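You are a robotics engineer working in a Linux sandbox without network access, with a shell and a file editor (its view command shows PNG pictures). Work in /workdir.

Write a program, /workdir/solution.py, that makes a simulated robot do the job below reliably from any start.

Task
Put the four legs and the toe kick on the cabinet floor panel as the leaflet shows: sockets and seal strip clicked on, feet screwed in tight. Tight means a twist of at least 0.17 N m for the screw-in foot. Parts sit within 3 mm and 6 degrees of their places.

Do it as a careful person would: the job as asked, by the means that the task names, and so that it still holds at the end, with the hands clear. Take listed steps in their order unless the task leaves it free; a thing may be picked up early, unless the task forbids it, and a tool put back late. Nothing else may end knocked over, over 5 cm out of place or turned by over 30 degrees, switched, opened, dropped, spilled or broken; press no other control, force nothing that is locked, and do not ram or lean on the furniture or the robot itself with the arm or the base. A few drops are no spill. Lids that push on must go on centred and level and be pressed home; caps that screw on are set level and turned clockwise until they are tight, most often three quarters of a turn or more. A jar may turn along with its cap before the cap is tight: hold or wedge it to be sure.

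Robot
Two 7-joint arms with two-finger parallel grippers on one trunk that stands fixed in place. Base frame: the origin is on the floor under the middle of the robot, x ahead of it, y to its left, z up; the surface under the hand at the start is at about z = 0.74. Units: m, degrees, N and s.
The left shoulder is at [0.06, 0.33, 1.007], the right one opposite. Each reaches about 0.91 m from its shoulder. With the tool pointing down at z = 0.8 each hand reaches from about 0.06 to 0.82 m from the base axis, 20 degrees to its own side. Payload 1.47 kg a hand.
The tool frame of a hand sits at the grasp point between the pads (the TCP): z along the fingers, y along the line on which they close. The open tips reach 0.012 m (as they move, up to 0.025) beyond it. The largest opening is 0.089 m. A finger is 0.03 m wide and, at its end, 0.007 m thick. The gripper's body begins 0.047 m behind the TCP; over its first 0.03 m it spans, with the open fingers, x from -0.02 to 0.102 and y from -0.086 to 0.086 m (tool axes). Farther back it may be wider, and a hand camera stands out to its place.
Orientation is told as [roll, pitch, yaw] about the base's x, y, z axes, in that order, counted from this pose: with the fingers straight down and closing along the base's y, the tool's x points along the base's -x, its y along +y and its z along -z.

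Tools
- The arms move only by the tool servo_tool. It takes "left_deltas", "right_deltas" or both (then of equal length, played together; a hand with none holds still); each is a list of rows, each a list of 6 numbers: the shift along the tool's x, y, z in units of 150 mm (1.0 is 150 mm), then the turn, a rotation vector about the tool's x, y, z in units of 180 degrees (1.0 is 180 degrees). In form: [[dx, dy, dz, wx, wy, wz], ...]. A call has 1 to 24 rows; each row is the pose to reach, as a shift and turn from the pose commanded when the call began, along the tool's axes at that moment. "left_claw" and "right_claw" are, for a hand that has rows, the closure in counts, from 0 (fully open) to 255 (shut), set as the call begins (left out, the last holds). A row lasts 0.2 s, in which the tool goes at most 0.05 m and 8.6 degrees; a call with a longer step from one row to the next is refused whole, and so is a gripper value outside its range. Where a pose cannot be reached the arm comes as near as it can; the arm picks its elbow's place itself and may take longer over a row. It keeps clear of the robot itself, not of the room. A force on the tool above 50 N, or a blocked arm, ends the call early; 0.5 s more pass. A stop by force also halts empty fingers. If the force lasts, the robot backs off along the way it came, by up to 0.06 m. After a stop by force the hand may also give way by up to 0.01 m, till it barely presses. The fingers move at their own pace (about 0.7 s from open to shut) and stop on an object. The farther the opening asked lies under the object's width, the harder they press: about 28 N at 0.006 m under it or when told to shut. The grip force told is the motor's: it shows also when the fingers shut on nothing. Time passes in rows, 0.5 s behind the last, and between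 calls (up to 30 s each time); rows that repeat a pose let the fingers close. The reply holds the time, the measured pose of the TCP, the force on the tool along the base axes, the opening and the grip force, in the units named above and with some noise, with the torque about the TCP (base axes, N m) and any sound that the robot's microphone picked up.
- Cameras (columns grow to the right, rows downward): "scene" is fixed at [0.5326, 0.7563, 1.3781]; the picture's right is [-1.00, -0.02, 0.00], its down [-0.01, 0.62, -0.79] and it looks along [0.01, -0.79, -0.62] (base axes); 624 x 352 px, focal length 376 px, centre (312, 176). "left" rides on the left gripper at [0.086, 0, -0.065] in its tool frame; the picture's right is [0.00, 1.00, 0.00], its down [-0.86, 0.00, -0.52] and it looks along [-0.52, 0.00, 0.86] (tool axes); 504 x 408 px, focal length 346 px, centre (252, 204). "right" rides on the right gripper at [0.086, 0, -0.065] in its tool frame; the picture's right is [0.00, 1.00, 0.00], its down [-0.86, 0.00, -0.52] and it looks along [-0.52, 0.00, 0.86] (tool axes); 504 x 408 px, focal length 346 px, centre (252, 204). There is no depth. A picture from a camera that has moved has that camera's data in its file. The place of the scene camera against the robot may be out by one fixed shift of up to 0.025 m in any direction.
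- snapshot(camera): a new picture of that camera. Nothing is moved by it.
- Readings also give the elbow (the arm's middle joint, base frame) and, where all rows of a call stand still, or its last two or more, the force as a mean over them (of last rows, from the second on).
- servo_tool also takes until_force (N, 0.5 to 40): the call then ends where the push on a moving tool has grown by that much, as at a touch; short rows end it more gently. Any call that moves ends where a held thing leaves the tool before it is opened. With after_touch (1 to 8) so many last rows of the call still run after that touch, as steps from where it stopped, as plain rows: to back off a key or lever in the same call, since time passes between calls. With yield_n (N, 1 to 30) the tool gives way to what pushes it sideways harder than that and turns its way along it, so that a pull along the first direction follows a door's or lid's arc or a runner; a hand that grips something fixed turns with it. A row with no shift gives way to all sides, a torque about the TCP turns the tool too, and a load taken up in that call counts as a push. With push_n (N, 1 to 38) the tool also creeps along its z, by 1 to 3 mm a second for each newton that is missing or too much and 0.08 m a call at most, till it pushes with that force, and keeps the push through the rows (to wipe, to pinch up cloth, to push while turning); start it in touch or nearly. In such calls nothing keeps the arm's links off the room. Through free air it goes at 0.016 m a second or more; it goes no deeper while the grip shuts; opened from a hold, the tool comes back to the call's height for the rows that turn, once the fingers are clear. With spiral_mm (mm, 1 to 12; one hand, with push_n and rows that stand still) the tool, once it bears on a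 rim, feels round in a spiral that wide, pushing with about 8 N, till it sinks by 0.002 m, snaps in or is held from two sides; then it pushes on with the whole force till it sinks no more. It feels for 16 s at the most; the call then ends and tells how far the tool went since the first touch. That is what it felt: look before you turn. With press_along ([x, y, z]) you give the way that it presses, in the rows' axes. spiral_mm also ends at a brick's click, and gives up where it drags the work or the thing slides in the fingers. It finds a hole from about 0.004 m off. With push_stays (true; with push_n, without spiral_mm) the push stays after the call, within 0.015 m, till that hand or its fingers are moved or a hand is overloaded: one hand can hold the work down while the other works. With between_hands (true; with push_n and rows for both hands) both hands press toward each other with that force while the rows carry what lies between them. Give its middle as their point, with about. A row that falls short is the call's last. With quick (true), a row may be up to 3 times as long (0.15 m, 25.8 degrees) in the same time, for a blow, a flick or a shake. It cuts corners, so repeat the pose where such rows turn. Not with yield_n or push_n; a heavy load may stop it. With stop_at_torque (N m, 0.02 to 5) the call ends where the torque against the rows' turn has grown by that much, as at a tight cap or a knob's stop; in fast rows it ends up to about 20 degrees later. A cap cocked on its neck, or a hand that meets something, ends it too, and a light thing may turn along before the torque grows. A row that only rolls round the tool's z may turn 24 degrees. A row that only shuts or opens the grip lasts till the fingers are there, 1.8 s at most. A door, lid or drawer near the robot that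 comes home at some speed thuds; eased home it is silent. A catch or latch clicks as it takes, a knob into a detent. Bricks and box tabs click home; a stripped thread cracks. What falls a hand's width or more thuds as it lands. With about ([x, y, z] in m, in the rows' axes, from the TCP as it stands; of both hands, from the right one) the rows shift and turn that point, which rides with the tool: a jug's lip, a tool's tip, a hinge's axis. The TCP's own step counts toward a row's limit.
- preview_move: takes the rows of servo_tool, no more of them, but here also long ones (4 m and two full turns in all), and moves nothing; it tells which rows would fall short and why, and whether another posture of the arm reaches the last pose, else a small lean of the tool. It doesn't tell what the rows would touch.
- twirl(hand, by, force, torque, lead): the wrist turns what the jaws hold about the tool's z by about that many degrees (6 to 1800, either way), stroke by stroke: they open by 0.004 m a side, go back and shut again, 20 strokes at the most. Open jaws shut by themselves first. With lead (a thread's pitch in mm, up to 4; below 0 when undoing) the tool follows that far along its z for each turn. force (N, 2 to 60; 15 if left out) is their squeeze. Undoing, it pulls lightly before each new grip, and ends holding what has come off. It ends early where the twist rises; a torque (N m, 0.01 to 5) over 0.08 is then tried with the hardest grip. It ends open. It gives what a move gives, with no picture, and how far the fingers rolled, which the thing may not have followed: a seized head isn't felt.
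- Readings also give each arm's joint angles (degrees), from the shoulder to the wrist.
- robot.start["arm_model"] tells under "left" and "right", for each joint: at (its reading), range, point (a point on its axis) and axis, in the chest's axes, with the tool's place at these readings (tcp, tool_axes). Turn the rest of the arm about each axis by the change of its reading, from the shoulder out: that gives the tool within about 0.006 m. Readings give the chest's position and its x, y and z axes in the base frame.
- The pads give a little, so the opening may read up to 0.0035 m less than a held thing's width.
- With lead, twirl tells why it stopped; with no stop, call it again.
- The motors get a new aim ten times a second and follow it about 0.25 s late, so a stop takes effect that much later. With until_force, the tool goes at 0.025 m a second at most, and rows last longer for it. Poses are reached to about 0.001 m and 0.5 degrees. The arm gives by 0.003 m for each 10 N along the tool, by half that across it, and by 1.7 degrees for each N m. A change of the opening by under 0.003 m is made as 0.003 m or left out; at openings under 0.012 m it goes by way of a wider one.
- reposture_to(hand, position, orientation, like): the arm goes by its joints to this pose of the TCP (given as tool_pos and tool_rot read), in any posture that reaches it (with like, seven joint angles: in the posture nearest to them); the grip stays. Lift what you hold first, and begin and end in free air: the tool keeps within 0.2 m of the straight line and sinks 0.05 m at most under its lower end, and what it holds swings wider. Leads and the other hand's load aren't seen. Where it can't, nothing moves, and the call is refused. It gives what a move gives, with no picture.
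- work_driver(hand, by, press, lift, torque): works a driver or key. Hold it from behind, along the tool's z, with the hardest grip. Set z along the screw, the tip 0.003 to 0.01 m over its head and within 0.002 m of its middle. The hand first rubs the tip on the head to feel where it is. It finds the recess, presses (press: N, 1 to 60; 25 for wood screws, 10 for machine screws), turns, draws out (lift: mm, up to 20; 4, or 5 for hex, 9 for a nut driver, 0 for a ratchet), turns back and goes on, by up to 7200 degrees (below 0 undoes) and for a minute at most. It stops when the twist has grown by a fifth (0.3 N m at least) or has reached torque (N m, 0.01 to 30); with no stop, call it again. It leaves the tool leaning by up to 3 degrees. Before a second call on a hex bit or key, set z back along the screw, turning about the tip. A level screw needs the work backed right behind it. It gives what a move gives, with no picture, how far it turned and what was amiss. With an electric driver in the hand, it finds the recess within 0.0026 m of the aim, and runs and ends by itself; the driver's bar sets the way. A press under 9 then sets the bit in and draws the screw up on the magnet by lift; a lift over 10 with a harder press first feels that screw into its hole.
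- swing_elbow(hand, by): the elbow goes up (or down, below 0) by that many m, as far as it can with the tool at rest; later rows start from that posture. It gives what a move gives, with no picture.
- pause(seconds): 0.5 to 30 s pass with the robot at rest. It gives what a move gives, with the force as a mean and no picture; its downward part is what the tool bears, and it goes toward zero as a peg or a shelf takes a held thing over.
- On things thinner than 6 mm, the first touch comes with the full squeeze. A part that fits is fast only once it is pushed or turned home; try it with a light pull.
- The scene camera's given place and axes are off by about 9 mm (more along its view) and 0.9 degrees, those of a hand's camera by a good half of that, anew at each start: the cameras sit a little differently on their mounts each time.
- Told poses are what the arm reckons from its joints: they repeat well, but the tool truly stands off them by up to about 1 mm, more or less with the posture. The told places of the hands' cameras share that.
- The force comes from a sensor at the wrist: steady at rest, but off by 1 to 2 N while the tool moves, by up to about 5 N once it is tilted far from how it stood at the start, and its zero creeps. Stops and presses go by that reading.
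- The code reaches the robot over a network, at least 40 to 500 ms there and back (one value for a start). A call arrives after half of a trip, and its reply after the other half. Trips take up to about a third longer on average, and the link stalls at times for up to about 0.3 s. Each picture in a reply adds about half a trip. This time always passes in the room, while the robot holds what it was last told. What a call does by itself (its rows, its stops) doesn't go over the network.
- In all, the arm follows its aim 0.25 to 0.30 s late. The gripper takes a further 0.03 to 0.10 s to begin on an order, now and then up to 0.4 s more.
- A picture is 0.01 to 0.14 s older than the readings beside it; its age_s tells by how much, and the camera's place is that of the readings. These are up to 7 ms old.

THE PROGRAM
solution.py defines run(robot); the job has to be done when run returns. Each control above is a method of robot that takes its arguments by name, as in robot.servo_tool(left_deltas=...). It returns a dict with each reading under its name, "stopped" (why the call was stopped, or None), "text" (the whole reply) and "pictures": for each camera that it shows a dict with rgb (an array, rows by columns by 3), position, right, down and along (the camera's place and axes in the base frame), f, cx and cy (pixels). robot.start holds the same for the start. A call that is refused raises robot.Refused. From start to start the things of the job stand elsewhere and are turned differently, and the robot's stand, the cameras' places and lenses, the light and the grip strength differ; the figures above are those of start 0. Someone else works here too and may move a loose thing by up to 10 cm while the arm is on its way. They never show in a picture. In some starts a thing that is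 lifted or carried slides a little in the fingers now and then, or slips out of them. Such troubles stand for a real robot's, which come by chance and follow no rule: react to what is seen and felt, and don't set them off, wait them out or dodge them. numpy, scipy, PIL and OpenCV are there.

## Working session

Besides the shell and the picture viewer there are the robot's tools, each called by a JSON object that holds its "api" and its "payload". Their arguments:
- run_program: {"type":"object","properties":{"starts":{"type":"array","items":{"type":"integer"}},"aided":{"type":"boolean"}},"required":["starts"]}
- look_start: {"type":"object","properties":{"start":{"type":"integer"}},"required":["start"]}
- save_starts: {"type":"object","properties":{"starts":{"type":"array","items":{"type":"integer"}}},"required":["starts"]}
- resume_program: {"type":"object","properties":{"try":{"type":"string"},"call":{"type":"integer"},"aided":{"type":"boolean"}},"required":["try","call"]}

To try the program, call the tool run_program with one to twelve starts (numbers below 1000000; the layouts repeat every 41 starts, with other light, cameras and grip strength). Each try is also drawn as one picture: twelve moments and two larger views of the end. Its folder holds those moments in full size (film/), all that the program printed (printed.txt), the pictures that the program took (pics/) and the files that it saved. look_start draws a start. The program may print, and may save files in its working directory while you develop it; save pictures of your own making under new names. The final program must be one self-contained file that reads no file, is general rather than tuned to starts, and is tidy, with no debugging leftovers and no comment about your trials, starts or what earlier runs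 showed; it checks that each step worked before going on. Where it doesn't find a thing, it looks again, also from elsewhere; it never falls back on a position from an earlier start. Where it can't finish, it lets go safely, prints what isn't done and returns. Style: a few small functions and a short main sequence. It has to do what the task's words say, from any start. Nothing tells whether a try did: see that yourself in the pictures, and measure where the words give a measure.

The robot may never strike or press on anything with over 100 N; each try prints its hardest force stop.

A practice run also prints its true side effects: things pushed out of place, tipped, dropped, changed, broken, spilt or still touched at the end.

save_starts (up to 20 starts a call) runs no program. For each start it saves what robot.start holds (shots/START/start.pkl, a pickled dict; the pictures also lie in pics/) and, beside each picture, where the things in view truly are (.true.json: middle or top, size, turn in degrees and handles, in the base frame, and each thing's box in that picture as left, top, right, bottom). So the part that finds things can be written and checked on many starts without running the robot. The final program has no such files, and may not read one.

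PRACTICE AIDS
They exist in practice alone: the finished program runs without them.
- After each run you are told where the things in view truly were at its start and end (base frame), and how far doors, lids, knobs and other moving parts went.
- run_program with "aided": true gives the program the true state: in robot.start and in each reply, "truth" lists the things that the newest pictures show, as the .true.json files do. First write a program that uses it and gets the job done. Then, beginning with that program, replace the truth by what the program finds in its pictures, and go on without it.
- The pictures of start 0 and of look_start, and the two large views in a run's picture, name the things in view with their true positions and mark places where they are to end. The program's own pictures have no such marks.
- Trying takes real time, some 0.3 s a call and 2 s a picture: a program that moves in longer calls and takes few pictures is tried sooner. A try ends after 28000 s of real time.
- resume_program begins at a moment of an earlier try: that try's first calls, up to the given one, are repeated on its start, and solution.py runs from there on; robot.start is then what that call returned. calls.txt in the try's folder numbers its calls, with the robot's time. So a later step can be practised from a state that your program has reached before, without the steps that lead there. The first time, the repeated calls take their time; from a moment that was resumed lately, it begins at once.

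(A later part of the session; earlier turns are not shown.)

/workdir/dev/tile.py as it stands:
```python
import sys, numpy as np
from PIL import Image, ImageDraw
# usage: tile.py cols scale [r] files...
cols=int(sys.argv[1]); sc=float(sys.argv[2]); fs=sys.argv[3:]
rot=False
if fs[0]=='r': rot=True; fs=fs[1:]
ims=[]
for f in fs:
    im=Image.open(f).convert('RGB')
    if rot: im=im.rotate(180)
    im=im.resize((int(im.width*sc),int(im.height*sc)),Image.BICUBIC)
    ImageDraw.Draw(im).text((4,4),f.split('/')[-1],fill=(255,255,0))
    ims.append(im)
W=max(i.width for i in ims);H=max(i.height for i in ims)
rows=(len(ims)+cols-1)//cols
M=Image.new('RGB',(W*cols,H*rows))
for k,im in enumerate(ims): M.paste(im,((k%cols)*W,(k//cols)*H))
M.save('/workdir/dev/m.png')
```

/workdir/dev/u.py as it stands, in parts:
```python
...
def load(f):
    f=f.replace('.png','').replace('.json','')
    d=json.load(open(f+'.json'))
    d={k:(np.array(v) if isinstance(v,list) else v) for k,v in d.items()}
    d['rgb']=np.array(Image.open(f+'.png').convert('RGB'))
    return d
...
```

```bash
cd /workdir; for r in 014_start0 014_start1 014_start20; do echo == $r; grep -E "^# (=====|held|check|mate|wide|top|-----|loose)" runs/$r/log.txt | cut -c1-170 | awk '{printf "%s\n",$0}' | tail -48; done
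```

```text
== 014_start0
# mate [0.1 -0.1 -0.0 | -0.0 -0.0 -0.0] 0.85
# check tube [0.2 0.1 -0.2 | 0.0 0.1 -0.1] 0.84
# ===== tube right cost 0.5 [535.0 -227.0 819.0 | 0.0 0.0 -0.3] -> [105.0 -55.0 79.0 | 0.0 0.0 -90.0] lean 0
# loose tube [0.3 -0.5 -0.1 | 0.0 -0.0 -0.2] 0.65
# held tube [-0.2 1.0 -1.0 | -0.2 -0.1 -0.9] [1.0 0.1 1.0 | -0.0 -0.2 0.9] [0.8028 0.6892 0.676  0.4059 0.2828 0.3221]
# mate [0.2 -0.2 -0.0 | -0.0 0.0 -0.0] 0.85
# check tube [0.1 -0.0 -0.3 | 0.1 0.0 0.0] 0.95
# ===== tube right cost 0.1 [691.4 -227.4 819.3 | -0.0 -0.0 -2.5] -> [-105.0 -55.0 79.0 | 0.0 0.0 180.0] lean 0
# loose tube [-0.2 0.2 -0.0 | -0.0 -0.0 0.0] 0.71
# held tube [1.4 -1.0 -0.6 | 0.1 -0.0 -2.5] [0.8 1.5 0.6 | 0.1 0.1 2.5] [0.7188 0.5514 0.5917 0.3833 0.2235 0.2841]
# mate [0.0 0.0 -0.0 | 0.0 -0.0 -0.0] 0.89
# check tube [-0.1 0.3 -0.4 | 0.1 -0.1 -0.0] 0.81
# ===== tube right cost 0.1 [613.2 -227.3 819.5 | -0.0 0.0 -0.9] -> [105.0 100.0 79.0 | 0.0 0.0 90.0] lean 0
# loose tube [0.1 0.6 -0.3 | 0.0 0.0 0.1] 0.78
# held tube [0.2 0.5 -0.5 | -0.1 -0.0 -0.8] [-0.2 -0.5 0.5 | -0.0 0.1 0.8] [0.77   0.666  0.6673 0.4195 0.3355 0.3363]
# mate [-0.0 -0.1 -0.1 | 0.0 -0.0 -0.0] 0.84
# check tube [-0.2 0.1 -0.5 | -0.0 -0.0 -0.1] 0.88
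# ===== clip left cost 1.2 [661.9 213.0 776.7 | 0.0 0.0 -94.3] -> [105.0 -55.0 40.0 | 0.0 0.0 0.0] lean 0
# loose clip [-0.5 0.4 0.5 | -0.0 0.0 -0.2] 0.78
# held clip [-0.3 0.3 -0.4 | 0.0 -0.2 -0.8] [-0.1 -0.5 0.4 | -0.1 0.1 0.8] [0.5866 0.2215]
# mate [0.1 -0.1 -0.0 | -0.0 0.0 -0.0] 0.84
# check clip [0.5 -0.0 -0.1 | 0.0 -0.0 -2.3] 0.81
# ===== clip left cost 2.0 [668.6 303.0 776.4 | -0.0 -0.0 -94.5] -> [-105.0 -55.0 40.0 | 0.0 0.0 0.0] lean 0
# loose clip [-0.4 -0.1 0.5 | -0.0 0.0 -0.1] 0.78
# held clip [-2.6 0.1 -2.0 | 0.0 3.8 -1.2] [-1.2 -1.4 2.0 | 2.7 -2.7 1.1] [0.5862 0.1994]
# mate [0.1 0.0 -0.1 | -0.0 -0.0 -0.0] 0.85
# held clip [-0.1 0.0 -0.8 | -0.1 0.4 -0.4] [0.1 0.0 0.8 | 0.3 -0.3 0.4] [0.6315 0.4129]
# mate [0.0 -0.1 -0.0 | 0.0 -0.0 -0.0] 0.81
# check clip [-0.0 0.5 -0.3 | -0.0 -0.0 -2.5] 0.74
# ===== foot left cost 2.7 [456.5 -306.0 790.2 | -0.0 -0.0 -0.5] -> [-105.0 100.0 119.0 | 0.0 0.0 180.0] lean 14
# loose foot [1.3 0.4 -0.1 | 0.0 0.0 0.0] 0.43
# held foot [-1.2 -0.1 4.7 | -0.0 0.5 -0.0] [0.2 0.0 -4.8 | -0.4 -0.2 0.0] [0.3163 0.383 ]
# mate [-0.1 -0.2 0.0 | 0.0 -0.0 0.0] 0.72
# check foot [-0.1 -0.6 0.0 | -0.0 -0.0 0.3] 0.5
# ----- screw left 0 120
# top [-105.0 100.0 100.8 | 0.0 0.0 91.9]
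# check foot [0.2 -0.1 -0.3 | -0.0 -0.0 -0.0] 0.57
# ===== foot right cost 0.7 [533.6 -306.4 789.1 | -0.0 -0.0 -0.2] -> [105.0 100.0 119.0 | 0.0 0.0 90.0] lean 0
# loose foot [1.7 0.6 0.0 | -0.0 -0.0 -0.0] 0.49
# held foot [-0.1 0.2 -0.2 | -0.0 -1.1 -0.0] [-0.3 0.0 0.2 | 0.8 0.8 0.0] [0.3657 0.3447]
# mate [0.1 -0.2 -0.0 | -0.0 0.0 0.0] 0.86
# check foot [0.5 -0.6 -0.2 | 0.0 0.0 0.0] 0.47
# ----- screw right 0 120
# top [105.0 99.9 100.9 | 0.0 0.0 91.9]
# check foot [-0.1 0.1 -0.3 | 0.0 0.0 0.2] 0.61
# ===== foot right cost 0.2 [692.1 -306.7 790.6 | -0.0 -0.0 0.0] -> [105.0 -55.0 119.0 | 0.0 0.0 -45.0] lean 0
# loose foot [-1.1 0.3 0.0 | 0.0 -0.0 0.1] 0.42
# held foot [-1.2 0.3 0.1 | -0.0 1.3 0.0] [-0.3 -1.0 -0.1 | 1.1 -0.7 -0.0] [0.2601 0.2428]
== 014_start1
# held tube [0.0 -0.7 -0.8 | 0.1 -0.3 0.5] [-0.2 0.7 0.8 | 0.1 0.4 -0.5] [0.8044 0.6951 0.6942 0.3928 0.2394 0.3545]
# mate [-0.1 0.0 -0.1 | -0.0 0.0 -0.0] 0.86
# check tube [0.1 0.1 0.1 | -0.1 0.0 -0.1] 0.84
# ===== tube left cost 3.5 [589.5 -220.0 818.6 | 0.0 0.0 1.1] -> [-105.0 100.0 79.0 | 0.0 0.0 180.0] lean 21
# loose tube [-0.1 -1.7 0.4 | -0.0 -0.0 0.4] 0.96
# held tube [-0.1 0.3 -1.1 | -0.0 0.1 -0.4] [-0.5 0.3 0.9 | -0.2 0.1 0.4] [0.7892 0.7123 0.7625 0.3766 0.3896 0.369 ]
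# mate [0.1 -0.0 -0.1 | -0.0 0.0 0.0] 0.89
# held tube [-0.4 -0.2 -0.2 | -0.0 -0.1 0.4] [-0.1 0.4 0.1 | 0.1 -0.1 -0.4] [0.8071 0.727  0.7897 0.7555 0.6766 0.7494]
# mate [0.1 -0.0 -0.1 | -0.0 -0.0 0.0] 0.9
# held tube [0.0 0.4 -0.0 | -0.0 -0.0 -0.1] [-0.3 -0.2 0.0 | 0.0 0.1 0.1] [0.8181 0.7321 0.7907 0.7646 0.6754 0.7494]
# mate [0.1 -0.0 -0.1 | -0.0 -0.0 0.0] 0.9
# held tube [0.4 -0.1 -0.3 | -0.0 -0.0 0.1] [0.2 -0.2 0.5 | 0.0 0.0 -0.1] [0.7317 0.64   0.7236 0.707  0.6295 0.6803]
# mate [0.1 -0.0 -0.1 | 0.0 0.0 -0.0] 0.88
# held tube [-0.4 -0.6 -0.0 | -0.0 -0.2 0.2] [0.3 0.6 -0.1 | 0.2 0.1 -0.2] [0.7453 0.6807 0.7429 0.7169 0.6457 0.7063]
# mate [0.1 -0.0 -0.1 | 0.0 0.0 -0.0] 0.88
# held tube [0.4 0.5 -0.1 | -0.0 0.1 -0.2] [-0.2 -0.6 0.2 | -0.1 0.0 0.2] [0.8037 0.7119 0.7939 0.7721 0.6872 0.763 ]
# mate [0.1 -0.0 -0.1 | -0.0 -0.0 0.0] 0.88
# held tube [-0.1 -0.3 0.5 | -0.0 -0.0 0.4] [0.3 0.1 -0.5 | 0.1 -0.1 -0.3] [0.751  0.6879 0.7443 0.7239 0.6488 0.7009]
# mate [0.1 -0.0 -0.1 | 0.0 0.0 -0.0] 0.88
# held tube [-0.2 0.5 -0.2 | -0.0 -0.1 -0.1] [-0.5 -0.0 0.1 | 0.0 0.1 0.1] [0.8128 0.7384 0.7919 0.7632 0.6893 0.7502]
# mate [0.1 -0.0 -0.1 | 0.0 0.0 -0.0] 0.9
# held tube [-0.5 -0.7 0.3 | -0.0 -0.1 0.4] [0.4 0.6 -0.5 | 0.1 -0.1 -0.4] [0.7588 0.6626 0.7411 0.7092 0.6249 0.6825]
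# mate [0.1 -0.0 -0.1 | 0.0 0.0 -0.0] 0.89
# held tube [0.3 0.7 -0.2 | -0.0 0.1 -0.4] [-0.5 -0.5 0.3 | -0.1 0.1 0.3] [0.7945 0.6992 0.7678 0.749  0.6744 0.7417]
# mate [0.1 -0.0 -0.1 | 0.0 0.0 -0.0] 0.92
# held tube [-0.0 -0.1 0.0 | -0.0 -0.0 0.3] [0.1 0.1 -0.1 | 0.1 -0.1 -0.3] [0.7488 0.6457 0.7151 0.7003 0.6097 0.6603]
# mate [0.1 -0.0 -0.1 | 0.0 0.0 -0.0] 0.89
# held tube [0.9 -0.0 0.1 | -0.0 -0.7 -0.2] [0.5 -0.8 0.3 | 0.5 0.4 0.2] [0.747  0.6692 0.7128 0.6987 0.6384 0.6754]
# mate [0.1 -0.0 -0.1 | 0.0 0.0 -0.0] 0.88
# held tube [-0.5 -1.4 2.5 | -0.0 0.0 0.6] [1.3 0.3 -2.5 | 0.1 -0.2 -0.6] [0.7229 0.658  0.7008 0.7427 0.687  0.7251]
# mate [0.1 -0.0 -0.1 | -0.0 -0.0 0.0] 0.91
# check tube [-0.0 0.3 -0.1 | 0.0 -0.0 0.0] 0.65
# ===== tube right cost 0.9 [667.4 -224.5 818.8 | 0.0 0.0 0.7] -> [-105.0 -55.0 79.0 | 0.0 0.0 -90.0] lean 0
# loose tube [-0.7 0.4 -0.1 | -0.0 -0.0 0.0] 0.89
# held tube [1.6 -0.4 -0.5 | -0.1 -0.1 3.5] [1.2 -1.2 0.5 | 0.0 0.1 -3.5] [0.7359 0.5472 0.5757 0.3515 0.4286 0.3112]
# mate [0.0 0.1 -0.0 | 0.0 -0.0 0.0] 0.91
# held tube [-0.0 0.0 -0.1 | -0.1 -0.1 0.1] [-0.0 0.0 0.1 | 0.0 0.1 -0.1] [0.7743 0.6122 0.6223 0.4475 0.2568 0.294 ]
# mate [0.1 0.1 -0.0 | -0.0 0.0 -0.0] 0.9
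# held tube [-0.1 0.0 0.1 | -0.0 -0.1 0.0] [-0.1 0.1 -0.1 | 0.1 0.1 -0.0] [0.7884 0.6149 0.6142 0.4371 0.264  0.2985]
# mate [0.1 0.1 -0.0 | -0.0 0.0 -0.0] 0.91
# held tube [1.6 -0.8 0.3 | -0.0 0.2 0.2] [1.5 -0.9 -0.3 | -0.1 -0.1 -0.2] [0.6971 0.5472 0.564  0.6965 0.4067 0.4467]
# mate [0.1 0.1 -0.0 | -0.0 0.0 -0.0] 0.91
# held tube [-1.5 0.7 0.2 | -0.1 -0.2 -0.1] [-1.4 0.9 -0.2 | 0.1 0.2 0.1] [0.736  0.5765 0.5864 0.436  0.2391 0.261 ]
# mate [0.1 0.1 -0.0 | 0.0 -0.0 0.0] 0.91
# check tube [0.1 0.2 -0.4 | -0.0 0.0 -0.1] 0.86
# ===== tube right cost 1.2 [745.4 -229.0 819.0 | 0.0 -0.0 0.3] -> [105.0 -55.0 79.0 | 0.0 0.0 0.0] lean 7
# loose tube [-0.5 0.0 0.1 | -0.0 -0.0 0.0] 0.82
# held tube [0.1 0.1 -0.2 | -0.1 0.9 -1.8] [-0.0 -0.1 0.3 | -0.1 -1.0 1.8] [0.301  0.2748 0.2932 0.2812 0.2821 0.2631]
== 014_start20
# held socket [-0.9 0.5 0.1 | -0.0 0.9 0.3] [-0.5 -0.8 -0.1 | 0.5 -0.8 -0.3] [0.5854 0.2592]
# held socket [-0.5 0.1 -0.2 | 0.0 0.1 0.1] [-0.4 -0.4 0.2 | 0.1 -0.1 -0.1] [0.5869 0.2692]
# held socket [-0.6 0.2 1.5 | -0.0 -0.2 0.0] [-0.5 -0.5 -1.5 | -0.1 0.1 -0.0] [0.5993 0.5502]
# held socket [0.7 -0.5 -1.3 | 0.1 0.3 -0.1] [0.4 0.9 1.3 | 0.2 -0.3 0.1] [0.5584 0.2768]
# check socket [-0.1 -0.5 -0.5 | 0.1 -0.1 0.0] 0.8
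# ===== tube right cost 0.4 [312.3 -232.0 819.1 | -0.0 0.0 0.0] -> [105.0 100.0 79.0 | 0.0 0.0 90.0] lean 0
# loose tube [0.3 0.7 0.1 | -0.0 0.0 -0.1] 0.92
# held tube [-0.8 -0.5 -1.3 | -0.0 0.1 4.3] [-0.3 0.9 1.3 | -0.1 -0.0 -4.3] [0.6608 0.5481 0.5616 0.4184 0.283  0.3096]
# mate [-0.1 -0.0 -0.0 | 0.0 -0.0 0.0] 0.82
# check tube [-0.0 0.1 -0.3 | -0.1 -0.0 -0.1] 0.75
# ===== tube left cost 0.4 [390.3 -238.6 819.2 | -0.0 0.0 1.0] -> [-105.0 100.0 79.0 | 0.0 0.0 -90.0] lean 0
# loose tube [2.2 1.7 0.5 | -0.0 -0.0 0.2] 0.83
# held tube [0.8 1.3 -1.3 | 0.3 0.3 4.8] [-1.5 0.4 1.3 | -0.4 -0.0 -4.8] [0.7781 0.6852 0.6768 0.459  0.3241 0.3233]
# mate [0.1 0.2 -0.0 | 0.0 0.0 -0.0] 0.81
# held tube [0.1 -0.2 -0.2 | 0.2 -0.2 0.6] [0.0 -0.2 0.2 | 0.0 -0.3 -0.6] [0.8218 0.6619 0.6571 0.4704 0.3086 0.3054]
# mate [0.0 -0.0 -0.0 | 0.0 0.0 -0.0] 0.83
# check tube [0.0 0.3 -0.2 | -0.2 0.0 -0.1] 0.87
# ===== tube right cost 0.4 [546.4 -251.6 818.9 | -0.0 -0.0 3.9] -> [105.0 -55.0 79.0 | 0.0 0.0 0.0] lean 0
# loose tube [-0.9 0.5 0.2 | -0.0 0.0 -0.1] 0.79
# held tube [0.0 0.1 -1.5 | -0.0 0.0 7.5] [-0.0 -0.1 1.5 | -0.0 0.0 -7.5] [0.6994 0.5865 0.5678 0.3966 0.3303 0.324 ]
# mate [0.0 -0.0 -0.0 | 0.0 -0.0 -0.0] 0.84
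# held tube [0.0 -0.0 -0.1 | 0.0 -0.9 1.0] [0.1 -0.1 0.1 | 0.4 0.8 -1.0] [0.6656 0.5454 0.5283 0.4136 0.2794 0.3   ]
# mate [0.1 0.0 -0.0 | -0.0 0.0 0.0] 0.85
# held tube [0.2 0.1 0.0 | 0.1 -0.9 0.3] [0.3 -0.2 -0.0 | 0.4 0.8 -0.3] [0.677  0.5703 0.5626 0.3734 0.3148 0.3006]
# mate [0.1 0.0 -0.0 | -0.0 0.0 0.0] 0.85
# held tube [0.3 0.3 0.2 | 0.0 -0.7 0.0] [0.2 -0.4 -0.2 | 0.3 0.6 -0.0] [0.6838 0.5711 0.5448 0.4226 0.4755 0.2879]
# mate [0.1 0.0 -0.0 | -0.0 0.0 0.0] 0.86
# check tube [-0.3 0.2 -0.2 | -0.1 -0.1 -0.3] 0.85
# ===== tube right cost 0.1 [468.2 -245.2 819.5 | -0.0 0.0 -0.3] -> [-105.0 -55.0 79.0 | 0.0 0.0 -90.0] lean 0
# loose tube [0.0 0.6 -0.1 | -0.0 0.0 0.0] 0.94
# held tube [0.8 -0.4 -0.9 | -0.1 -0.0 4.4] [0.7 -0.5 0.9 | -0.0 0.1 -4.4] [0.8927 0.7248 0.7457 0.4939 0.2973 0.3116]
# mate [0.1 0.0 -0.1 | 0.0 -0.0 0.0] 0.81
# check tube [-0.2 -0.0 -0.5 | -0.1 -0.0 0.1] 0.87
# ===== clip left cost 1.2 [539.5 234.3 776.8 | -0.0 0.0 -88.2] -> [-105.0 -55.0 40.0 | 0.0 0.0 0.0] lean 0
# loose clip [2.0 -0.8 0.3 | -0.0 -0.0 0.4] 0.8
# held clip [0.9 1.1 0.0 | 0.1 -0.0 0.6] [0.2 1.4 -0.0 | -0.1 0.0 -0.6] [0.596  0.4922]
# mate [0.1 0.3 0.0 | 0.0 -0.0 0.0] 0.79
# check clip [-0.6 0.1 -0.1 | 0.0 0.0 2.0] 0.8
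# ===== clip left cost 1.7 [535.6 324.3 776.7 | 0.0 0.0 -87.7] -> [105.0 -55.0 40.0 | 0.0 0.0 0.0] lean 0
# loose clip [0.7 1.0 0.2 | 0.0 0.0 -0.1] 0.77
# held clip [-0.4 0.5 0.3 | 0.1 -1.1 -0.6] [-0.8 0.1 -0.3 | 0.8 0.7 0.6] [0.6273 0.5455]
# mate [-0.4 0.1 0.0 | 0.0 0.0 0.0] 0.88
# held clip [0.1 -0.3 -0.5 | 0.1 -0.1 0.1] [0.2 0.1 0.5 | 0.1 0.0 -0.1] [0.6217 0.4321]
# mate [-0.2 -0.1 0.0 | 0.0 0.0 0.0] 0.89
# check clip [0.4 -0.4 -0.0 | 0.1 0.0 -0.0] 0.8
# ===== foot right cost 0.7 [539.8 -330.4 790.8 | 0.0 -0.0 0.1] -> [-105.0 100.0 119.0 | 0.0 0.0 -90.0] lean 0
# loose foot [-0.3 0.1 -0.1 | -0.0 -0.0 0.0] 0.4
# held foot [-2.2 -0.6 2.0 | 0.0 -1.3 -0.1] [-0.7 2.4 -2.0 | 1.1 0.6 0.1] [0.3015 0.3277]
```

View /workdir/runs/014_start0/film.png

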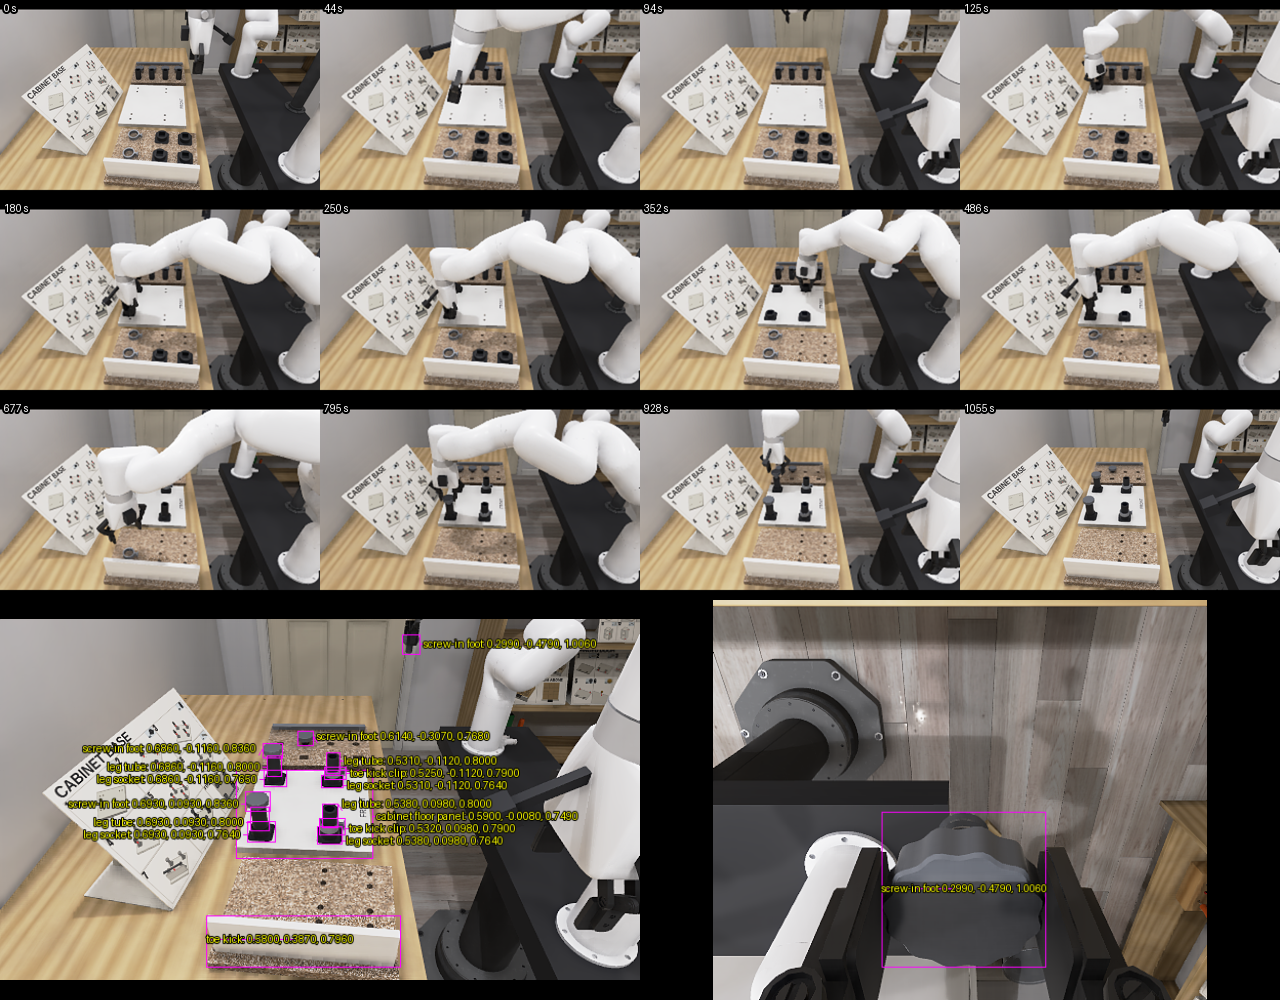

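```bash
cd /workdir; python3 dev/tile.py 4 0.8 $(ls runs/014_start0/fit_* | tail -9) $(ls runs/014_start1/fit_*held* | tail -8 | sed -n '1p;2p;3p;7p;8p') $(ls runs/014_start20/fit_* | tail -2)
```

```text
(no output)
```

View /workdir/dev/m.png

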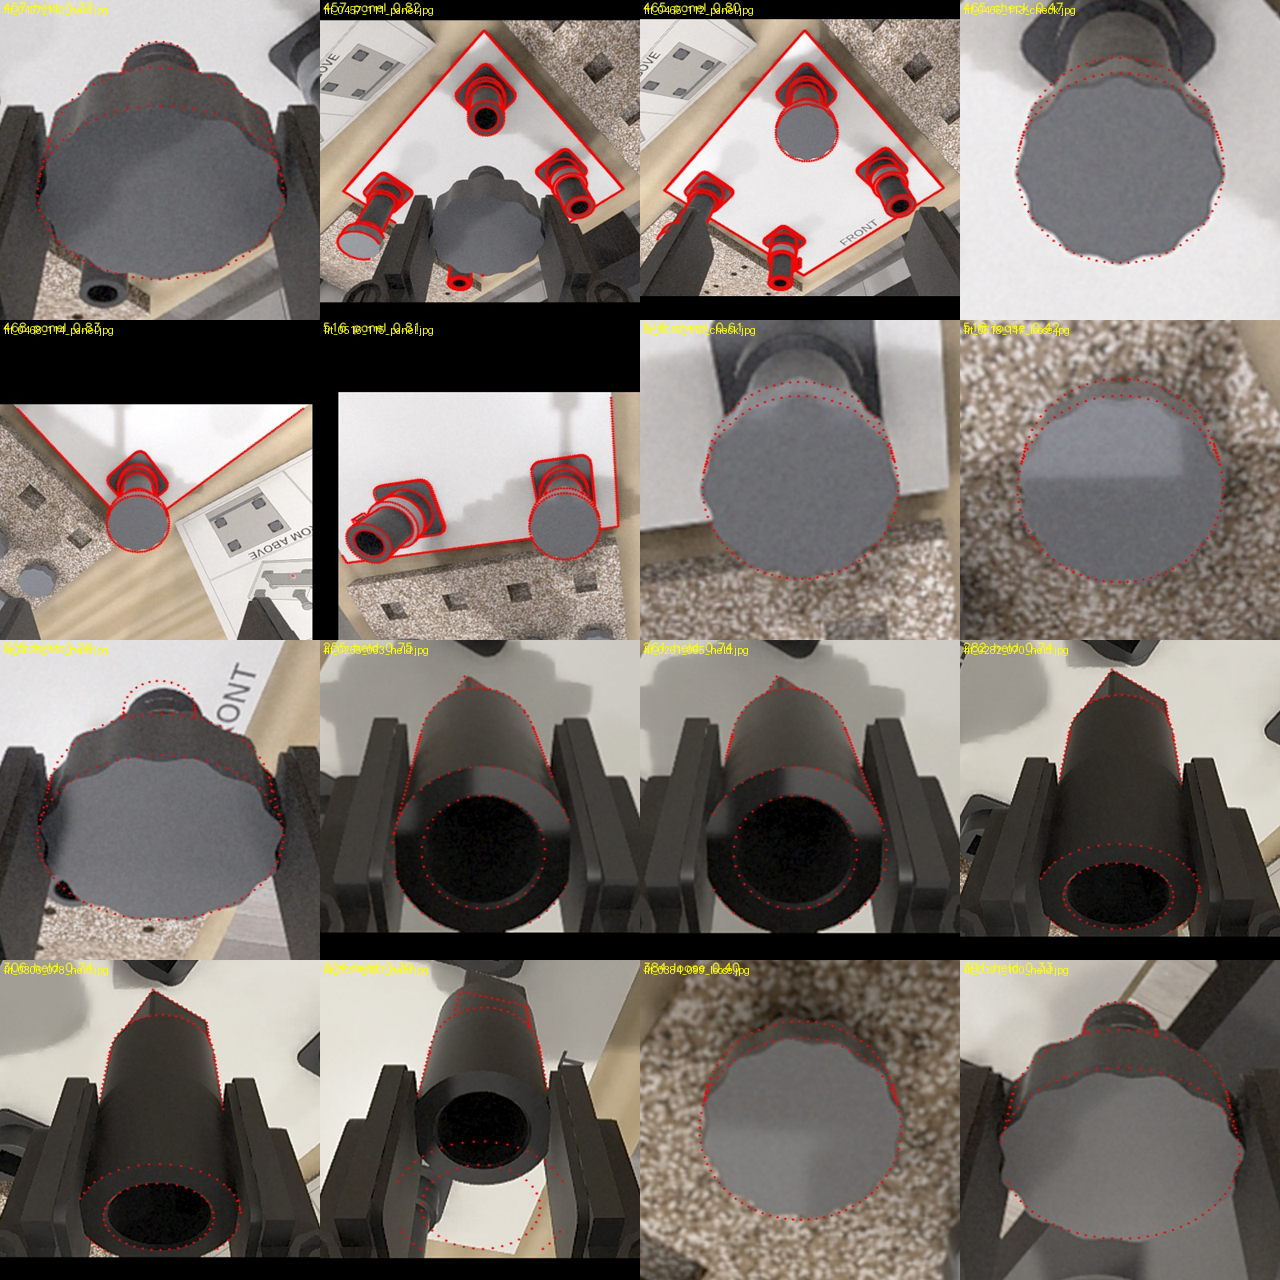

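```bash
cd /workdir; cat > dev/ins.py <<'EOF'
import sys,re,glob
# one line per insertion attempt
for d in sys.argv[1:]:
  for run in sorted(glob.glob(f'/workdir/runs/{d}*')):
    print('==',run.split('/')[-1]); line=''; n=0
    for l in open(run+'/log.txt'):
        l=l.rstrip()
        if l[0].isdigit(): n=int(l.split()[0])
        if l.startswith('# ====='):
            if line: print(line); line=''
            w=l.split(); print(n,w[2],w[3],'cost',w[5],'lean',w[-1], 'to', ' '.join(l.split('->')[1].split()[:2]))
        elif l.startswith('# held'):
            if line: print(line)
            line=f'   {n}'; k=0
        elif l.startswith('# off'):
            k+=1
            if k>1: line+=' '+l[6:]
        elif 'heard' in l: line+=' '+l.split('heard:')[1].split('/')[0].strip().upper()
        elif l.startswith('# check'): line+=' CHECK '+l[l.index('['):]
    print(line)
EOF
python3 dev/ins.py 014 | cut -c1-200
```

```text
== 014_start0
44 socket right cost 0.5 lean 0 to [105.0 100.0
   55 [-0.0 0.6 14.0 | 0.2 0.3 0.1] [1.0 0.2 4.5 | 0.4 0.3 0.1] SNAP [0.3 -0.7 -3.7 | -0.9 -0.5 -0.1] CHECK [0.2 0.2 -0.6 | -0.1 0.1 -0.0] 0.85
63 socket left cost 0.5 lean 0 to [-105.0 100.0
   74 [-0.3 0.1 14.3 | 0.3 -0.2 -0.0] [0.7 2.9 9.9 | -0.3 0.2 -0.0]
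   80 [0.4 1.1 14.2 | -0.1 -0.1 -0.2] [0.7 0.0 8.5 | -0.5 0.1 -0.2]
   86 [0.5 0.9 14.2 | 0.2 -0.0 0.0] [0.7 2.6 9.5 | 0.2 0.2 0.1]
   92 [-0.2 -0.0 12.7 | -0.0 0.1 -0.2] [0.4 2.4 9.5 | -0.0 0.1 -0.2]
   98 [0.4 1.1 13.5 | -0.2 -0.1 -0.2] [0.1 -0.1 8.8 | -0.2 -0.1 0.3]
   104 [0.5 -0.0 13.3 | -0.1 0.2 -0.2] [0.4 2.5 9.6 | -0.0 0.1 0.3]
   110 [0.2 0.1 13.0 | -0.1 -0.3 -0.2] [0.8 2.1 8.9 | 0.3 -0.3 0.2]
   116 [0.1 0.0 13.9 | 0.1 -0.1 0.1] [0.0 0.1 9.7 | -0.1 0.2 0.1]
   122 [0.2 0.0 13.8 | 0.0 0.0 -0.3] [1.0 1.8 9.6 | 0.4 0.2 -0.1]
   128 [0.1 -0.6 13.2 | 0.2 0.2 0.0] [0.8 1.9 9.6 | 0.3 0.1 0.1]
   134 [0.9 0.6 14.2 | -0.0 -0.4 0.0] [0.7 2.0 10.0 | 0.2 0.3 0.1]
   140 [-0.3 0.2 13.4 | 0.2 0.1 0.0] [0.4 1.6 9.2 | 0.2 -0.0 0.0]
   146 [-0.2 0.7 13.5 | 0.0 0.0 0.1] [1.1 1.1 3.1 | 0.0 -0.1 0.0] SNAP [0.7 0.6 -4.5 | 1.0 0.1 -0.1] CHECK [0.3 -0.0 -0.3 | 0.2 0.1 0.4] 0.83
154 socket left cost 0.2 lean 0 to [-105.0 -55.0
   164 [-0.1 -0.1 13.9 | -0.1 -0.0 0.1] [-0.4 0.6 3.0 | 0.1 0.0 0.1] SNAP [-0.6 0.8 -4.4 | -0.4 0.1 0.1] CHECK [-0.5 0.2 -0.8 | 0.1 -0.0 0.1] 0.76
172 socket left cost 0.1 lean 0 to [105.0 -55.0
   182 [-0.3 0.0 13.2 | 0.0 0.0 -0.2] [-1.1 0.4 9.8 | 0.1 -0.1 0.3]
   188 [0.4 -0.3 12.1 | -0.0 0.2 0.0] [-1.0 0.5 9.0 | 0.2 0.2 0.0]
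   194 [0.1 -0.5 13.5 | -0.1 -0.3 0.0] [0.4 0.1 9.8 | -0.1 0.2 0.0]
   200 [-0.1 0.0 13.6 | -0.1 0.0 -0.1] [0.4 1.1 9.1 | 0.1 -0.2 -0.1]
   206 [-0.3 -0.5 14.1 | -0.1 -0.2 0.2] [1.4 1.2 10.0 | 0.1 -0.1 -0.4]
   212 [0.5 1.0 13.6 | -0.1 0.2 -0.1] [1.2 0.8 7.3 | -0.3 0.3 -0.1]
   218 [0.5 0.2 14.0 | 0.1 -0.2 0.2] [0.9 1.0 10.6 | 0.2 -0.1 0.5]
   224 [-0.2 0.0 13.4 | -0.1 0.1 0.2] [1.3 1.2 8.9 | 0.1 -0.3 -0.3]
   230 [0.8 0.4 14.5 | -0.1 -0.1 -0.2] [0.4 0.6 9.7 | -0.1 -0.1 -0.2]
   236 [0.5 0.2 13.9 | 0.1 -0.2 0.2] [0.8 1.5 4.5 | 0.4 -0.1 -0.2] SNAP [0.7 1.1 -3.4 | 0.2 -0.9 -0.1] CHECK [-0.5 0.1 -0.9 | 0.0 -0.1 0.0] 0.83
244 tube left cost 1.0 lean 0 to [-105.0 100.0
   254 [0.1 -0.1 21.7 | 0.1 -0.1 0.0] [-0.3 -0.2 16.8 | 0.0 -0.2 0.0]
   260 [0.0 -0.1 21.7 | -0.2 0.0 -0.1] [0.2 0.5 16.0 | -0.2 0.0 -0.2]
   266 [0.5 0.4 21.7 | 0.2 -0.0 0.0] [0.6 0.7 16.6 | 0.2 -0.1 0.1]
   272 [-0.3 0.4 20.9 | 0.2 -0.0 0.1] [0.4 0.6 -0.6 | 0.2 0.4 -0.1] [1.7 0.7 -4.2 | 0.3 2.3 0.1] CHECK [0.2 0.1 -0.2 | 0.0 0.1 -0.1] 0.84
281 tube right cost 0.5 lean 0 to [105.0 -55.0
   293 [0.4 0.4 21.8 | 0.1 -0.1 -0.0] [-0.0 -0.0 0.1 | -0.0 0.2 -0.0] [0.8 -0.1 -15.6 | -0.7 1.3 -0.3] CHECK [0.1 -0.0 -0.3 | 0.1 0.0 0.0] 0.95
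302 tube right cost 0.1 lean 0 to [-105.0 -55.0
   311 [-0.2 0.8 22.1 | -0.1 -0.0 0.2] [-0.6 0.4 -0.3 | -0.1 -0.0 -0.3] [-0.6 1.6 -8.9 | -1.3 -1.3 -0.4] CHECK [-0.1 0.3 -0.4 | 0.1 -0.1 -0.0] 0.81
320 tube right cost 0.1 lean 0 to [105.0 100.0
   329 [-0.2 -0.3 22.2 | -0.0 0.1 -0.1] [-0.4 -0.4 -0.3 | -0.0 -0.2 -0.1] [-1.1 -0.3 -6.9 | 0.4 -2.1 -0.2] CHECK [-0.2 0.1 -0.5 | -0.0 -0.0 -0.1] 0.88
338 clip left cost 1.2 lean 0 to [105.0 -55.0
   349 [-0.6 0.4 57.4 | -0.1 0.1 -0.1] [-0.0 -0.1 -0.1 | -0.1 0.1 -0.1] CHECK [0.5 -0.0 -0.1 | 0.0 -0.0 -2.3] 0.81
356 clip left cost 2.0 lean 0 to [-105.0 -55.0
   365 [0.0 -0.0 58.0 | -0.0 0.0 -0.3] [-0.0 0.4 53.8 | 0.0 0.1 -0.3]
   371 [-0.2 -0.2 58.1 | -0.2 -0.3 0.1] [-0.5 0.0 -0.8 | -0.1 0.2 0.1] CHECK [-0.0 0.5 -0.3 | -0.0 -0.0 -2.5] 0.74
378 foot left cost 2.7 lean 14 to [-105.0 100.0
   387 [-0.0 -0.2 8.1 | 0.2 -0.0 -0.1] [-0.0 1.0 -2.2 | -0.1 -0.1 -0.0] CHECK [-0.1 -0.6 0.0 | -0.0 -0.0 0.3] 0.5 CHECK [0.2 -0.1 -0.3 | -0.0 -0.0 -0.0] 0.57
446 foot right cost 0.7 lean 0 to [105.0 100.0
   457 [0.3 -0.2 8.9 | 0.1 0.1 -0.0] [-1.1 1.1 -2.2 | 0.1 -0.2 0.1] CHECK [0.5 -0.6 -0.2 | 0.0 0.0 0.0] 0.47 CHECK [-0.1 0.1 -0.3 | 0.0 0.0 0.2] 0.61
516 foot right cost 0.2 lean 0 to [105.0 -55.0
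   525
== 014_start1
44 socket right cost 2.9 lean 14 to [105.0 100.0
   53 [0.5 -1.0 14.1 | 0.1 0.0 -0.2] [0.3 -0.8 4.9 | -0.2 -0.1 -0.2] SNAP [0.2 0.1 -3.8 | 1.0 1.0 -0.1] CHECK [-0.0 -0.1 -0.5 | 0.1 0.0 -0.0] 0.95
62 socket left cost 1.9 lean 7 to [-105.0 100.0
   73 [-0.1 -0.6 13.9 | -0.0 -0.1 -0.1] [0.6 -0.6 6.0 | -0.2 -0.1 -0.1] SNAP [0.8 1.0 -1.4 | 1.9 -0.4 0.0] CHECK [0.2 -0.2 -0.7 | 0.1 0.0 0.0] 0.81
81 socket left cost 0.5 lean 0 to [105.0 -55.0
   90 [-0.1 -0.2 13.3 | 0.2 0.0 0.3] [-0.1 -0.2 9.2 | 0.1 0.0 0.2]
   96 [-0.3 -0.2 14.1 | 0.0 0.2 0.1] [-0.3 -0.5 8.7 | -0.2 -0.0 -0.0]
   102 [0.1 -0.1 13.4 | 0.0 -0.1 -0.0] [0.3 -0.6 9.6 | -0.1 -0.0 -0.1]
   108 [-0.1 -0.0 13.4 | -0.0 0.2 -0.2] [0.1 0.1 3.6 | 0.1 -0.4 0.1] SNAP [0.3 -0.1 -3.2 | 0.6 -0.7 0.1] CHECK [-0.1 -0.1 -0.9 | 0.0 -0.1 0.2] 0.77
116 socket left cost 0.2 lean 0 to [-105.0 -55.0
   126 [-0.4 0.1 14.3 | 0.0 0.1 -0.1] [-0.6 0.4 4.0 | 0.1 0.1 0.0] SNAP [-1.3 0.7 -9.8 | -0.9 0.6 0.0] CHECK [-0.6 0.1 -0.9 | 0.1 -0.0 0.1] 0.77
134 tube right cost 2.3 lean 7 to [105.0 100.0
   145 [-0.2 0.7 21.9 | -0.2 -0.0 -0.2] [-0.5 -0.2 17.1 | 0.0 -0.3 0.3]
   151 [-0.3 0.3 21.7 | -0.0 0.1 0.0] [-0.1 0.6 16.4 | -0.0 0.1 0.0]
   157 [0.1 0.3 22.4 | 0.2 -0.3 0.3] [-0.0 0.1 17.6 | 0.2 -0.3 0.3]
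   163 [-0.2 -0.0 20.9 | 0.0 0.2 -0.1] [0.9 -0.8 16.1 | -0.3 -0.0 -0.2]
   169 [-0.6 -0.3 22.0 | 0.0 0.2 0.1] [-0.2 1.0 0.1 | 0.3 -0.6 0.4] [-0.9 0.8 -4.5 | 0.7 -2.9 0.2] CHECK [0.1 0.1 0.1 | -0.1 0.0 -0.1] 0.84
178 tube left cost 3.5 lean 21 to [-105.0 100.0
   189 [-0.1 -0.8 22.2 | -0.1 0.2 -0.0] [-0.3 -0.3 17.1 | -0.1 -0.3 -0.0]
   195 [-0.2 -0.2 22.6 | 0.1 -0.0 -0.1] [-0.4 -0.1 17.4 | 0.2 -0.1 -0.1]
   201 [0.1 -0.2 21.9 | -0.1 -0.1 0.0] [-0.3 -0.3 18.5 | -0.1 -0.3 0.2]
   207 [0.2 -0.4 21.3 | -0.0 -0.1 0.3] [-0.8 -0.5 17.6 | -0.0 0.1 0.3]
   213 [0.3 0.2 22.1 | 0.1 0.2 -0.2] [0.8 -0.2 17.2 | -0.2 -0.4 0.4]
   219 [0.5 0.0 21.2 | 0.1 -0.1 0.2] [-0.7 0.0 17.9 | 0.2 -0.0 0.2]
   225 [0.7 -0.4 21.4 | -0.2 0.0 -0.2] [0.4 -0.8 16.9 | -0.3 0.1 -0.0]
   231 [-0.0 0.1 21.3 | -0.1 0.0 -0.1] [0.1 0.1 17.7 | -0.0 -0.1 -0.0]
   237 [0.2 0.2 21.6 | 0.0 -0.1 0.0] [-0.6 -1.0 18.6 | -0.5 -0.0 0.0]
   243 [-0.3 -0.3 21.7 | 0.1 0.0 -0.0] [-1.9 -0.6 17.0 | 0.1 0.1 0.0]
   249 [-0.3 0.5 21.5 | 0.1 -0.0 0.1] [-0.2 -1.0 18.9 | -0.3 0.2 0.1]
   255 [-0.3 0.1 22.0 | -0.1 -0.0 -0.0] [-0.9 0.2 17.9 | 0.0 0.0 -0.0]
   261 [0.4 0.6 21.3 | 0.0 0.1 -0.1] [1.8 -1.3 14.7 | -0.2 0.2 0.1] [1.3 0.2 -6.9 | -2.5 0.5 0.3] CHECK [-0.0 0.3 -0.1 | 0.0 -0.0 0.0] 0.65
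270 tube right cost 0.9 lean 0 to [-105.0 -55.0
   282 [0.1 -0.0 22.0 | -0.1 -0.3 0.2] [-0.2 0.3 15.6 | -0.1 -0.4 0.2]
   288 [-0.1 -0.1 21.5 | 0.1 0.3 0.1] [0.4 -0.8 16.7 | 0.2 0.1 0.1]
   294 [-0.3 -0.2 21.5 | -0.0 0.1 -0.0] [0.7 -0.2 17.1 | 0.0 0.0 -0.0]
   300 [0.1 0.1 21.6 | -0.2 -0.3 0.2] [0.1 0.1 16.8 | -0.1 -0.4 0.2]
   306 [-0.0 -0.2 20.8 | 0.2 0.2 0.3] [0.5 -0.5 -0.8 | -0.4 0.3 0.3] [1.3 0.0 -5.4 | -1.8 1.5 0.2] CHECK [0.1 0.2 -0.4 | -0.0 0.0 -0.1] 0.86
315 tube right cost 1.2 lean 7 to [105.0 -55.0
   324
== 014_start20
46 socket left cost 0.3 lean 0 to [-105.0 100.0
   58 [1.0 -0.8 13.5 | -0.2 -0.3 -0.1] [0.0 -1.0 9.3 | -0.2 0.2 -0.0]
   64 [-0.0 0.4 14.0 | -0.1 -0.0 0.1] [-0.5 0.1 10.2 | -0.2 0.2 0.1]
   70 [0.3 -0.4 13.4 | -0.1 0.1 0.3] [-0.3 -0.9 11.1 | -0.2 0.4 -0.1]
   76 [0.1 -0.7 14.2 | -0.1 0.2 -0.2] [0.3 -0.2 10.4 | 0.1 -0.1 0.0]
   82 [0.7 0.1 13.4 | -0.2 -0.3 0.1] [-1.0 -0.8 11.2 | -0.4 0.2 -0.0]
   88 [-0.1 -0.4 13.9 | 0.1 -0.1 0.1] [-0.5 0.2 11.5 | -0.0 -0.0 0.1]
   94 [0.4 -0.4 13.9 | 0.2 0.1 0.0] [0.8 -0.6 11.1 | 0.1 0.2 0.1]
   100 [0.4 0.0 13.6 | -0.2 -0.2 -0.0] [-0.0 -0.2 11.7 | -0.2 0.2 -0.1]
   106 [0.7 0.1 13.4 | 0.1 0.1 -0.0] [-0.3 -0.4 11.7 | 0.1 0.1 -0.0]
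   112 [-0.1 -0.2 13.8 | 0.0 -0.3 0.0] [-0.6 -1.3 6.4 | -0.1 -0.2 -0.1] SNAP [0.2 -0.6 -0.6 | -0.6 0.6 -0.0] CHECK [0.5 -0.6 -0.6 | 0.1 0.1 0.1] 0.69
120 socket right cost 0.3 lean 0 to [105.0 100.0
   131 [0.2 0.1 13.4 | -0.1 -0.3 -0.2] [0.6 0.1 8.5 | 0.1 0.1 0.0]
   137 [-0.3 0.2 13.7 | 0.1 0.2 -0.1] [0.6 1.0 8.5 | 0.1 0.2 -0.1]
   143 [0.6 0.5 13.7 | -0.1 -0.0 -0.1] [0.5 0.1 8.6 | -0.1 -0.1 -0.1]
   149 [0.5 0.4 13.2 | -0.1 -0.2 -0.1] [-0.8 0.7 9.3 | -0.0 -0.1 -0.1]
   155 [0.3 0.2 13.9 | 0.1 -0.0 0.0] [-0.0 2.0 7.4 | 0.1 -0.1 0.0]
   161 [-0.4 0.1 13.8 | 0.0 0.0 -0.0] [-0.8 0.5 9.4 | 0.0 0.0 -0.0]
   167 [0.5 0.5 13.1 | -0.2 -0.0 0.1] [-1.1 0.7 8.7 | -0.2 0.1 0.1]
   173 [0.5 -0.3 13.4 | 0.1 0.1 0.0] [-0.0 0.2 3.5 | 0.1 0.1 0.0] SNAP [0.6 -0.4 -4.5 | 0.2 0.4 0.2] CHECK [0.1 0.2 -0.4 | -0.1 0.1 0.1] 0.88
181 socket left cost 0.3 lean 0 to [105.0 -55.0
   193 [-0.3 0.2 14.6 | -0.0 0.1 0.1] [-0.2 -1.0 4.1 | -0.1 0.1 0.5] SNAP [-0.3 0.1 -4.0 | -0.3 0.0 0.1] CHECK [-0.4 -0.2 -0.7 | 0.0 -0.0 0.1] 0.83
201 socket left cost 0.0 lean 0 to [-105.0 -55.0
   210 [-0.2 -0.0 13.4 | -0.1 0.0 -0.3] [-0.1 -1.0 9.4 | -0.1 0.0 0.2]
   216 [-0.4 0.3 13.7 | -0.1 -0.1 0.1] [0.3 -0.4 10.1 | 0.3 0.1 0.1]
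   222 [-0.6 -0.1 13.1 | -0.1 0.1 0.0] [-0.2 0.8 9.5 | 0.1 -0.4 0.0]
   228 [0.1 0.1 14.2 | 0.3 -0.1 -0.0] [0.3 -0.1 5.2 | -0.0 -0.0 -0.0] SNAP [0.4 -0.2 -3.1 | 0.4 -0.9 -0.3] CHECK [-0.1 -0.5 -0.5 | 0.1 -0.1 0.0] 0.8
236 tube right cost 0.4 lean 0 to [105.0 100.0
   248 [-0.5 0.6 21.1 | -0.1 -0.2 0.1] [-0.5 0.2 -0.0 | -0.1 -0.1 0.1] [0.3 0.5 -15.7 | -1.0 0.5 0.1] CHECK [-0.0 0.1 -0.3 | -0.1 -0.0 -0.1] 0.75
257 tube left cost 0.4 lean 0 to [-105.0 100.0
   268 [0.3 0.1 22.0 | -0.2 0.0 -0.0] [0.3 0.2 18.1 | -0.2 0.1 -0.0]
   274 [-0.1 0.5 21.9 | 0.4 -0.1 -0.1] [-0.1 0.9 0.2 | -0.0 -0.2 -0.0] [-1.0 1.0 -16.1 | -1.3 -0.7 0.3] CHECK [0.0 0.3 -0.2 | -0.2 0.0 -0.1] 0.87
283 tube right cost 0.4 lean 0 to [105.0 -55.0
   294 [0.0 -0.7 21.2 | 0.1 0.4 -0.0] [0.8 -0.0 16.4 | -0.2 0.2 -0.0]
   300 [-0.1 -0.3 21.5 | -0.1 -0.3 -0.1] [-0.0 -0.3 16.1 | -0.1 -0.3 -0.1]
   306 [-0.1 -0.0 21.4 | 0.0 -0.0 0.1] [0.3 0.5 16.5 | 0.1 0.0 0.2]
   312 [0.2 0.4 21.4 | 0.1 -0.1 -0.2] [-0.9 -0.4 -0.4 | -0.3 0.1 -0.1] [-1.5 0.1 -11.8 | -1.7 -1.5 -0.2] CHECK [-0.3 0.2 -0.2 | -0.1 -0.1 -0.3] 0.85
321 tube right cost 0.1 lean 0 to [-105.0 -55.0
   330 [-0.3 -0.1 21.7 | -0.1 0.0 0.2] [-0.1 0.2 -0.4 | -0.1 -0.1 0.2] [0.1 -0.1 -4.5 | 0.4 -0.4 -0.0] CHECK [-0.2 -0.0 -0.5 | -0.1 -0.0 0.1] 0.87
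338 clip left cost 1.2 lean 0 to [-105.0 -55.0
   350 [0.4 -0.1 57.7 | 0.0 -0.0 0.1] [0.3 -0.4 0.6 | -0.1 0.0 0.1] CHECK [-0.6 0.1 -0.1 | 0.0 0.0 2.0] 0.8
357 clip left cost 1.7 lean 0 to [105.0 -55.0
   367 [0.5 -0.2 57.5 | 0.0 -0.2 0.0] [-0.7 -0.1 53.5 | -0.1 0.1 -0.1]
   373 [-0.0 0.0 58.2 | 0.0 0.1 -0.1] [0.0 0.1 -0.5 | 0.1 0.0 0.3] CHECK [0.4 -0.4 -0.0 | 0.1 0.0 -0.0] 0.8
380 foot right cost 0.7 lean 0 to [-105.0 100.0
   391
```

```bash
cd /workdir; ls shots/0 shots/0/pics; python3 -c "
import json
d=json.load(open('shots/0/pics/'+[f for f in __import__('os').listdir('shots/0/pics') if 'scene.true' in f][0]))
print(json.dumps(d)[:1500])"; cat dev/u.py | head -40; ls runs/014_start0/pics | head
```

```text
shots/0:
pics
start.pkl

shots/0/pics:
000_left.json
000_left.png
000_left.true.json
000_right.json
000_right.png
000_right.true.json
000_scene.json
000_scene.png
000_scene.true.json
{"time_s": 0.0, "things": [{"name": "cabinet floor panel", "centre": [0.589, -0.009, 0.749], "size": [0.305, 0.3, 0.018], "yaw": -92.0, "tilt": 0, "foot_top_z": [0.74, 0.758], "box": [230, 147, 363, 233]}, {"name": "leg tube", "centre": [0.458, -0.227, 0.782], "size": [0.034, 0.034, 0.074], "yaw": -90.0, "tilt": 0, "foot_top_z": [0.745, 0.819], "box": [343, 115, 355, 138]}, {"name": "leg tube", "centre": [0.536, -0.227, 0.782], "size": [0.034, 0.034, 0.074], "yaw": -90.0, "tilt": 0, "foot_top_z": [0.745, 0.819], "box": [317, 115, 328, 138]}, {"name": "leg tube", "centre": [0.614, -0.227, 0.782], "size": [0.034, 0.034, 0.074], "yaw": -90.0, "tilt": 0, "foot_top_z": [0.745, 0.819], "box": [290, 115, 302, 137]}, {"name": "leg tube", "centre": [0.692, -0.227, 0.782], "size": [0.034, 0.034, 0.074], "yaw": -90.0, "tilt": 0, "foot_top_z": [0.745, 0.819], "box": [263, 115, 276, 137]}, {"name":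 "toe kick clip", "centre": [0.663, 0.303, 0.768], "size": [0.044, 0.056, 0.016], "yaw": -94.0, "tilt": 0, "foot_top_z": [0.76, 0.776], "box": [239, 269, 270, 293]}, {"name": "toe kick clip", "centre": [0.657, 0.214, 0.768], "size": [0.044, 0.056, 0.016], "yaw": -94.0, "tilt": 0, "foot_top_z": [0.76, 0.776], "box": [250, 234, 278, 256]}, {"name": "toe kick", "centre": [0.58, 0.387, 0.796], "size": [0.3, 0.022, 0.096], "yaw": 176.0, "tilt": 0, "foot_top_z": [0.748, 0.844], "box": [201, 289, 390, 339]}, {"name": "leg socket", "centre": [0.463, 0.318, 0.766], "size": [0.056, 0.056, 0.035], "yaw": -
import json, numpy as np, cv2
from PIL import Image
def load(f):
    f=f.replace('.png','').replace('.json','')
    d=json.load(open(f+'.json'))
    d={k:(np.array(v) if isinstance(v,list) else v) for k,v in d.items()}
    d['rgb']=np.array(Image.open(f+'.png').convert('RGB'))
    return d
def ray(c,u,v):
    d=c['along']+c['right']*(u-c['cx'])/c['f']+c['down']*(v-c['cy'])/c['f']
    return d/np.linalg.norm(d)
def proj(c,P):
    d=np.asarray(P,float)-c['position']; z=d@c['along']
    return np.stack([c['cx']+c['f']*(d@c['right'])/z, c['cy']+c['f']*(d@c['down'])/z],-1)
def onz(c,u,v,z):
    d=ray(c,u,v); return c['position']+d*(z-c['position'][2])/d[2]
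def tri(obs):
    A=np.zeros((3,3));b=np.zeros(3)
    for c,u,v in obs:
        d=ray(c,u,v);M=np.eye(3)-np.outer(d,d);A+=M;b+=M@c['position']
    P=np.linalg.solve(A,b)
    return P,max(np.linalg.norm(proj(c,P)-[u,v]) for c,u,v in obs)
000_left.json
000_left.png
000_right.json
000_right.png
000_scene.json
000_scene.png
005_left.json
005_left.png
009_left.json
009_left.png
```

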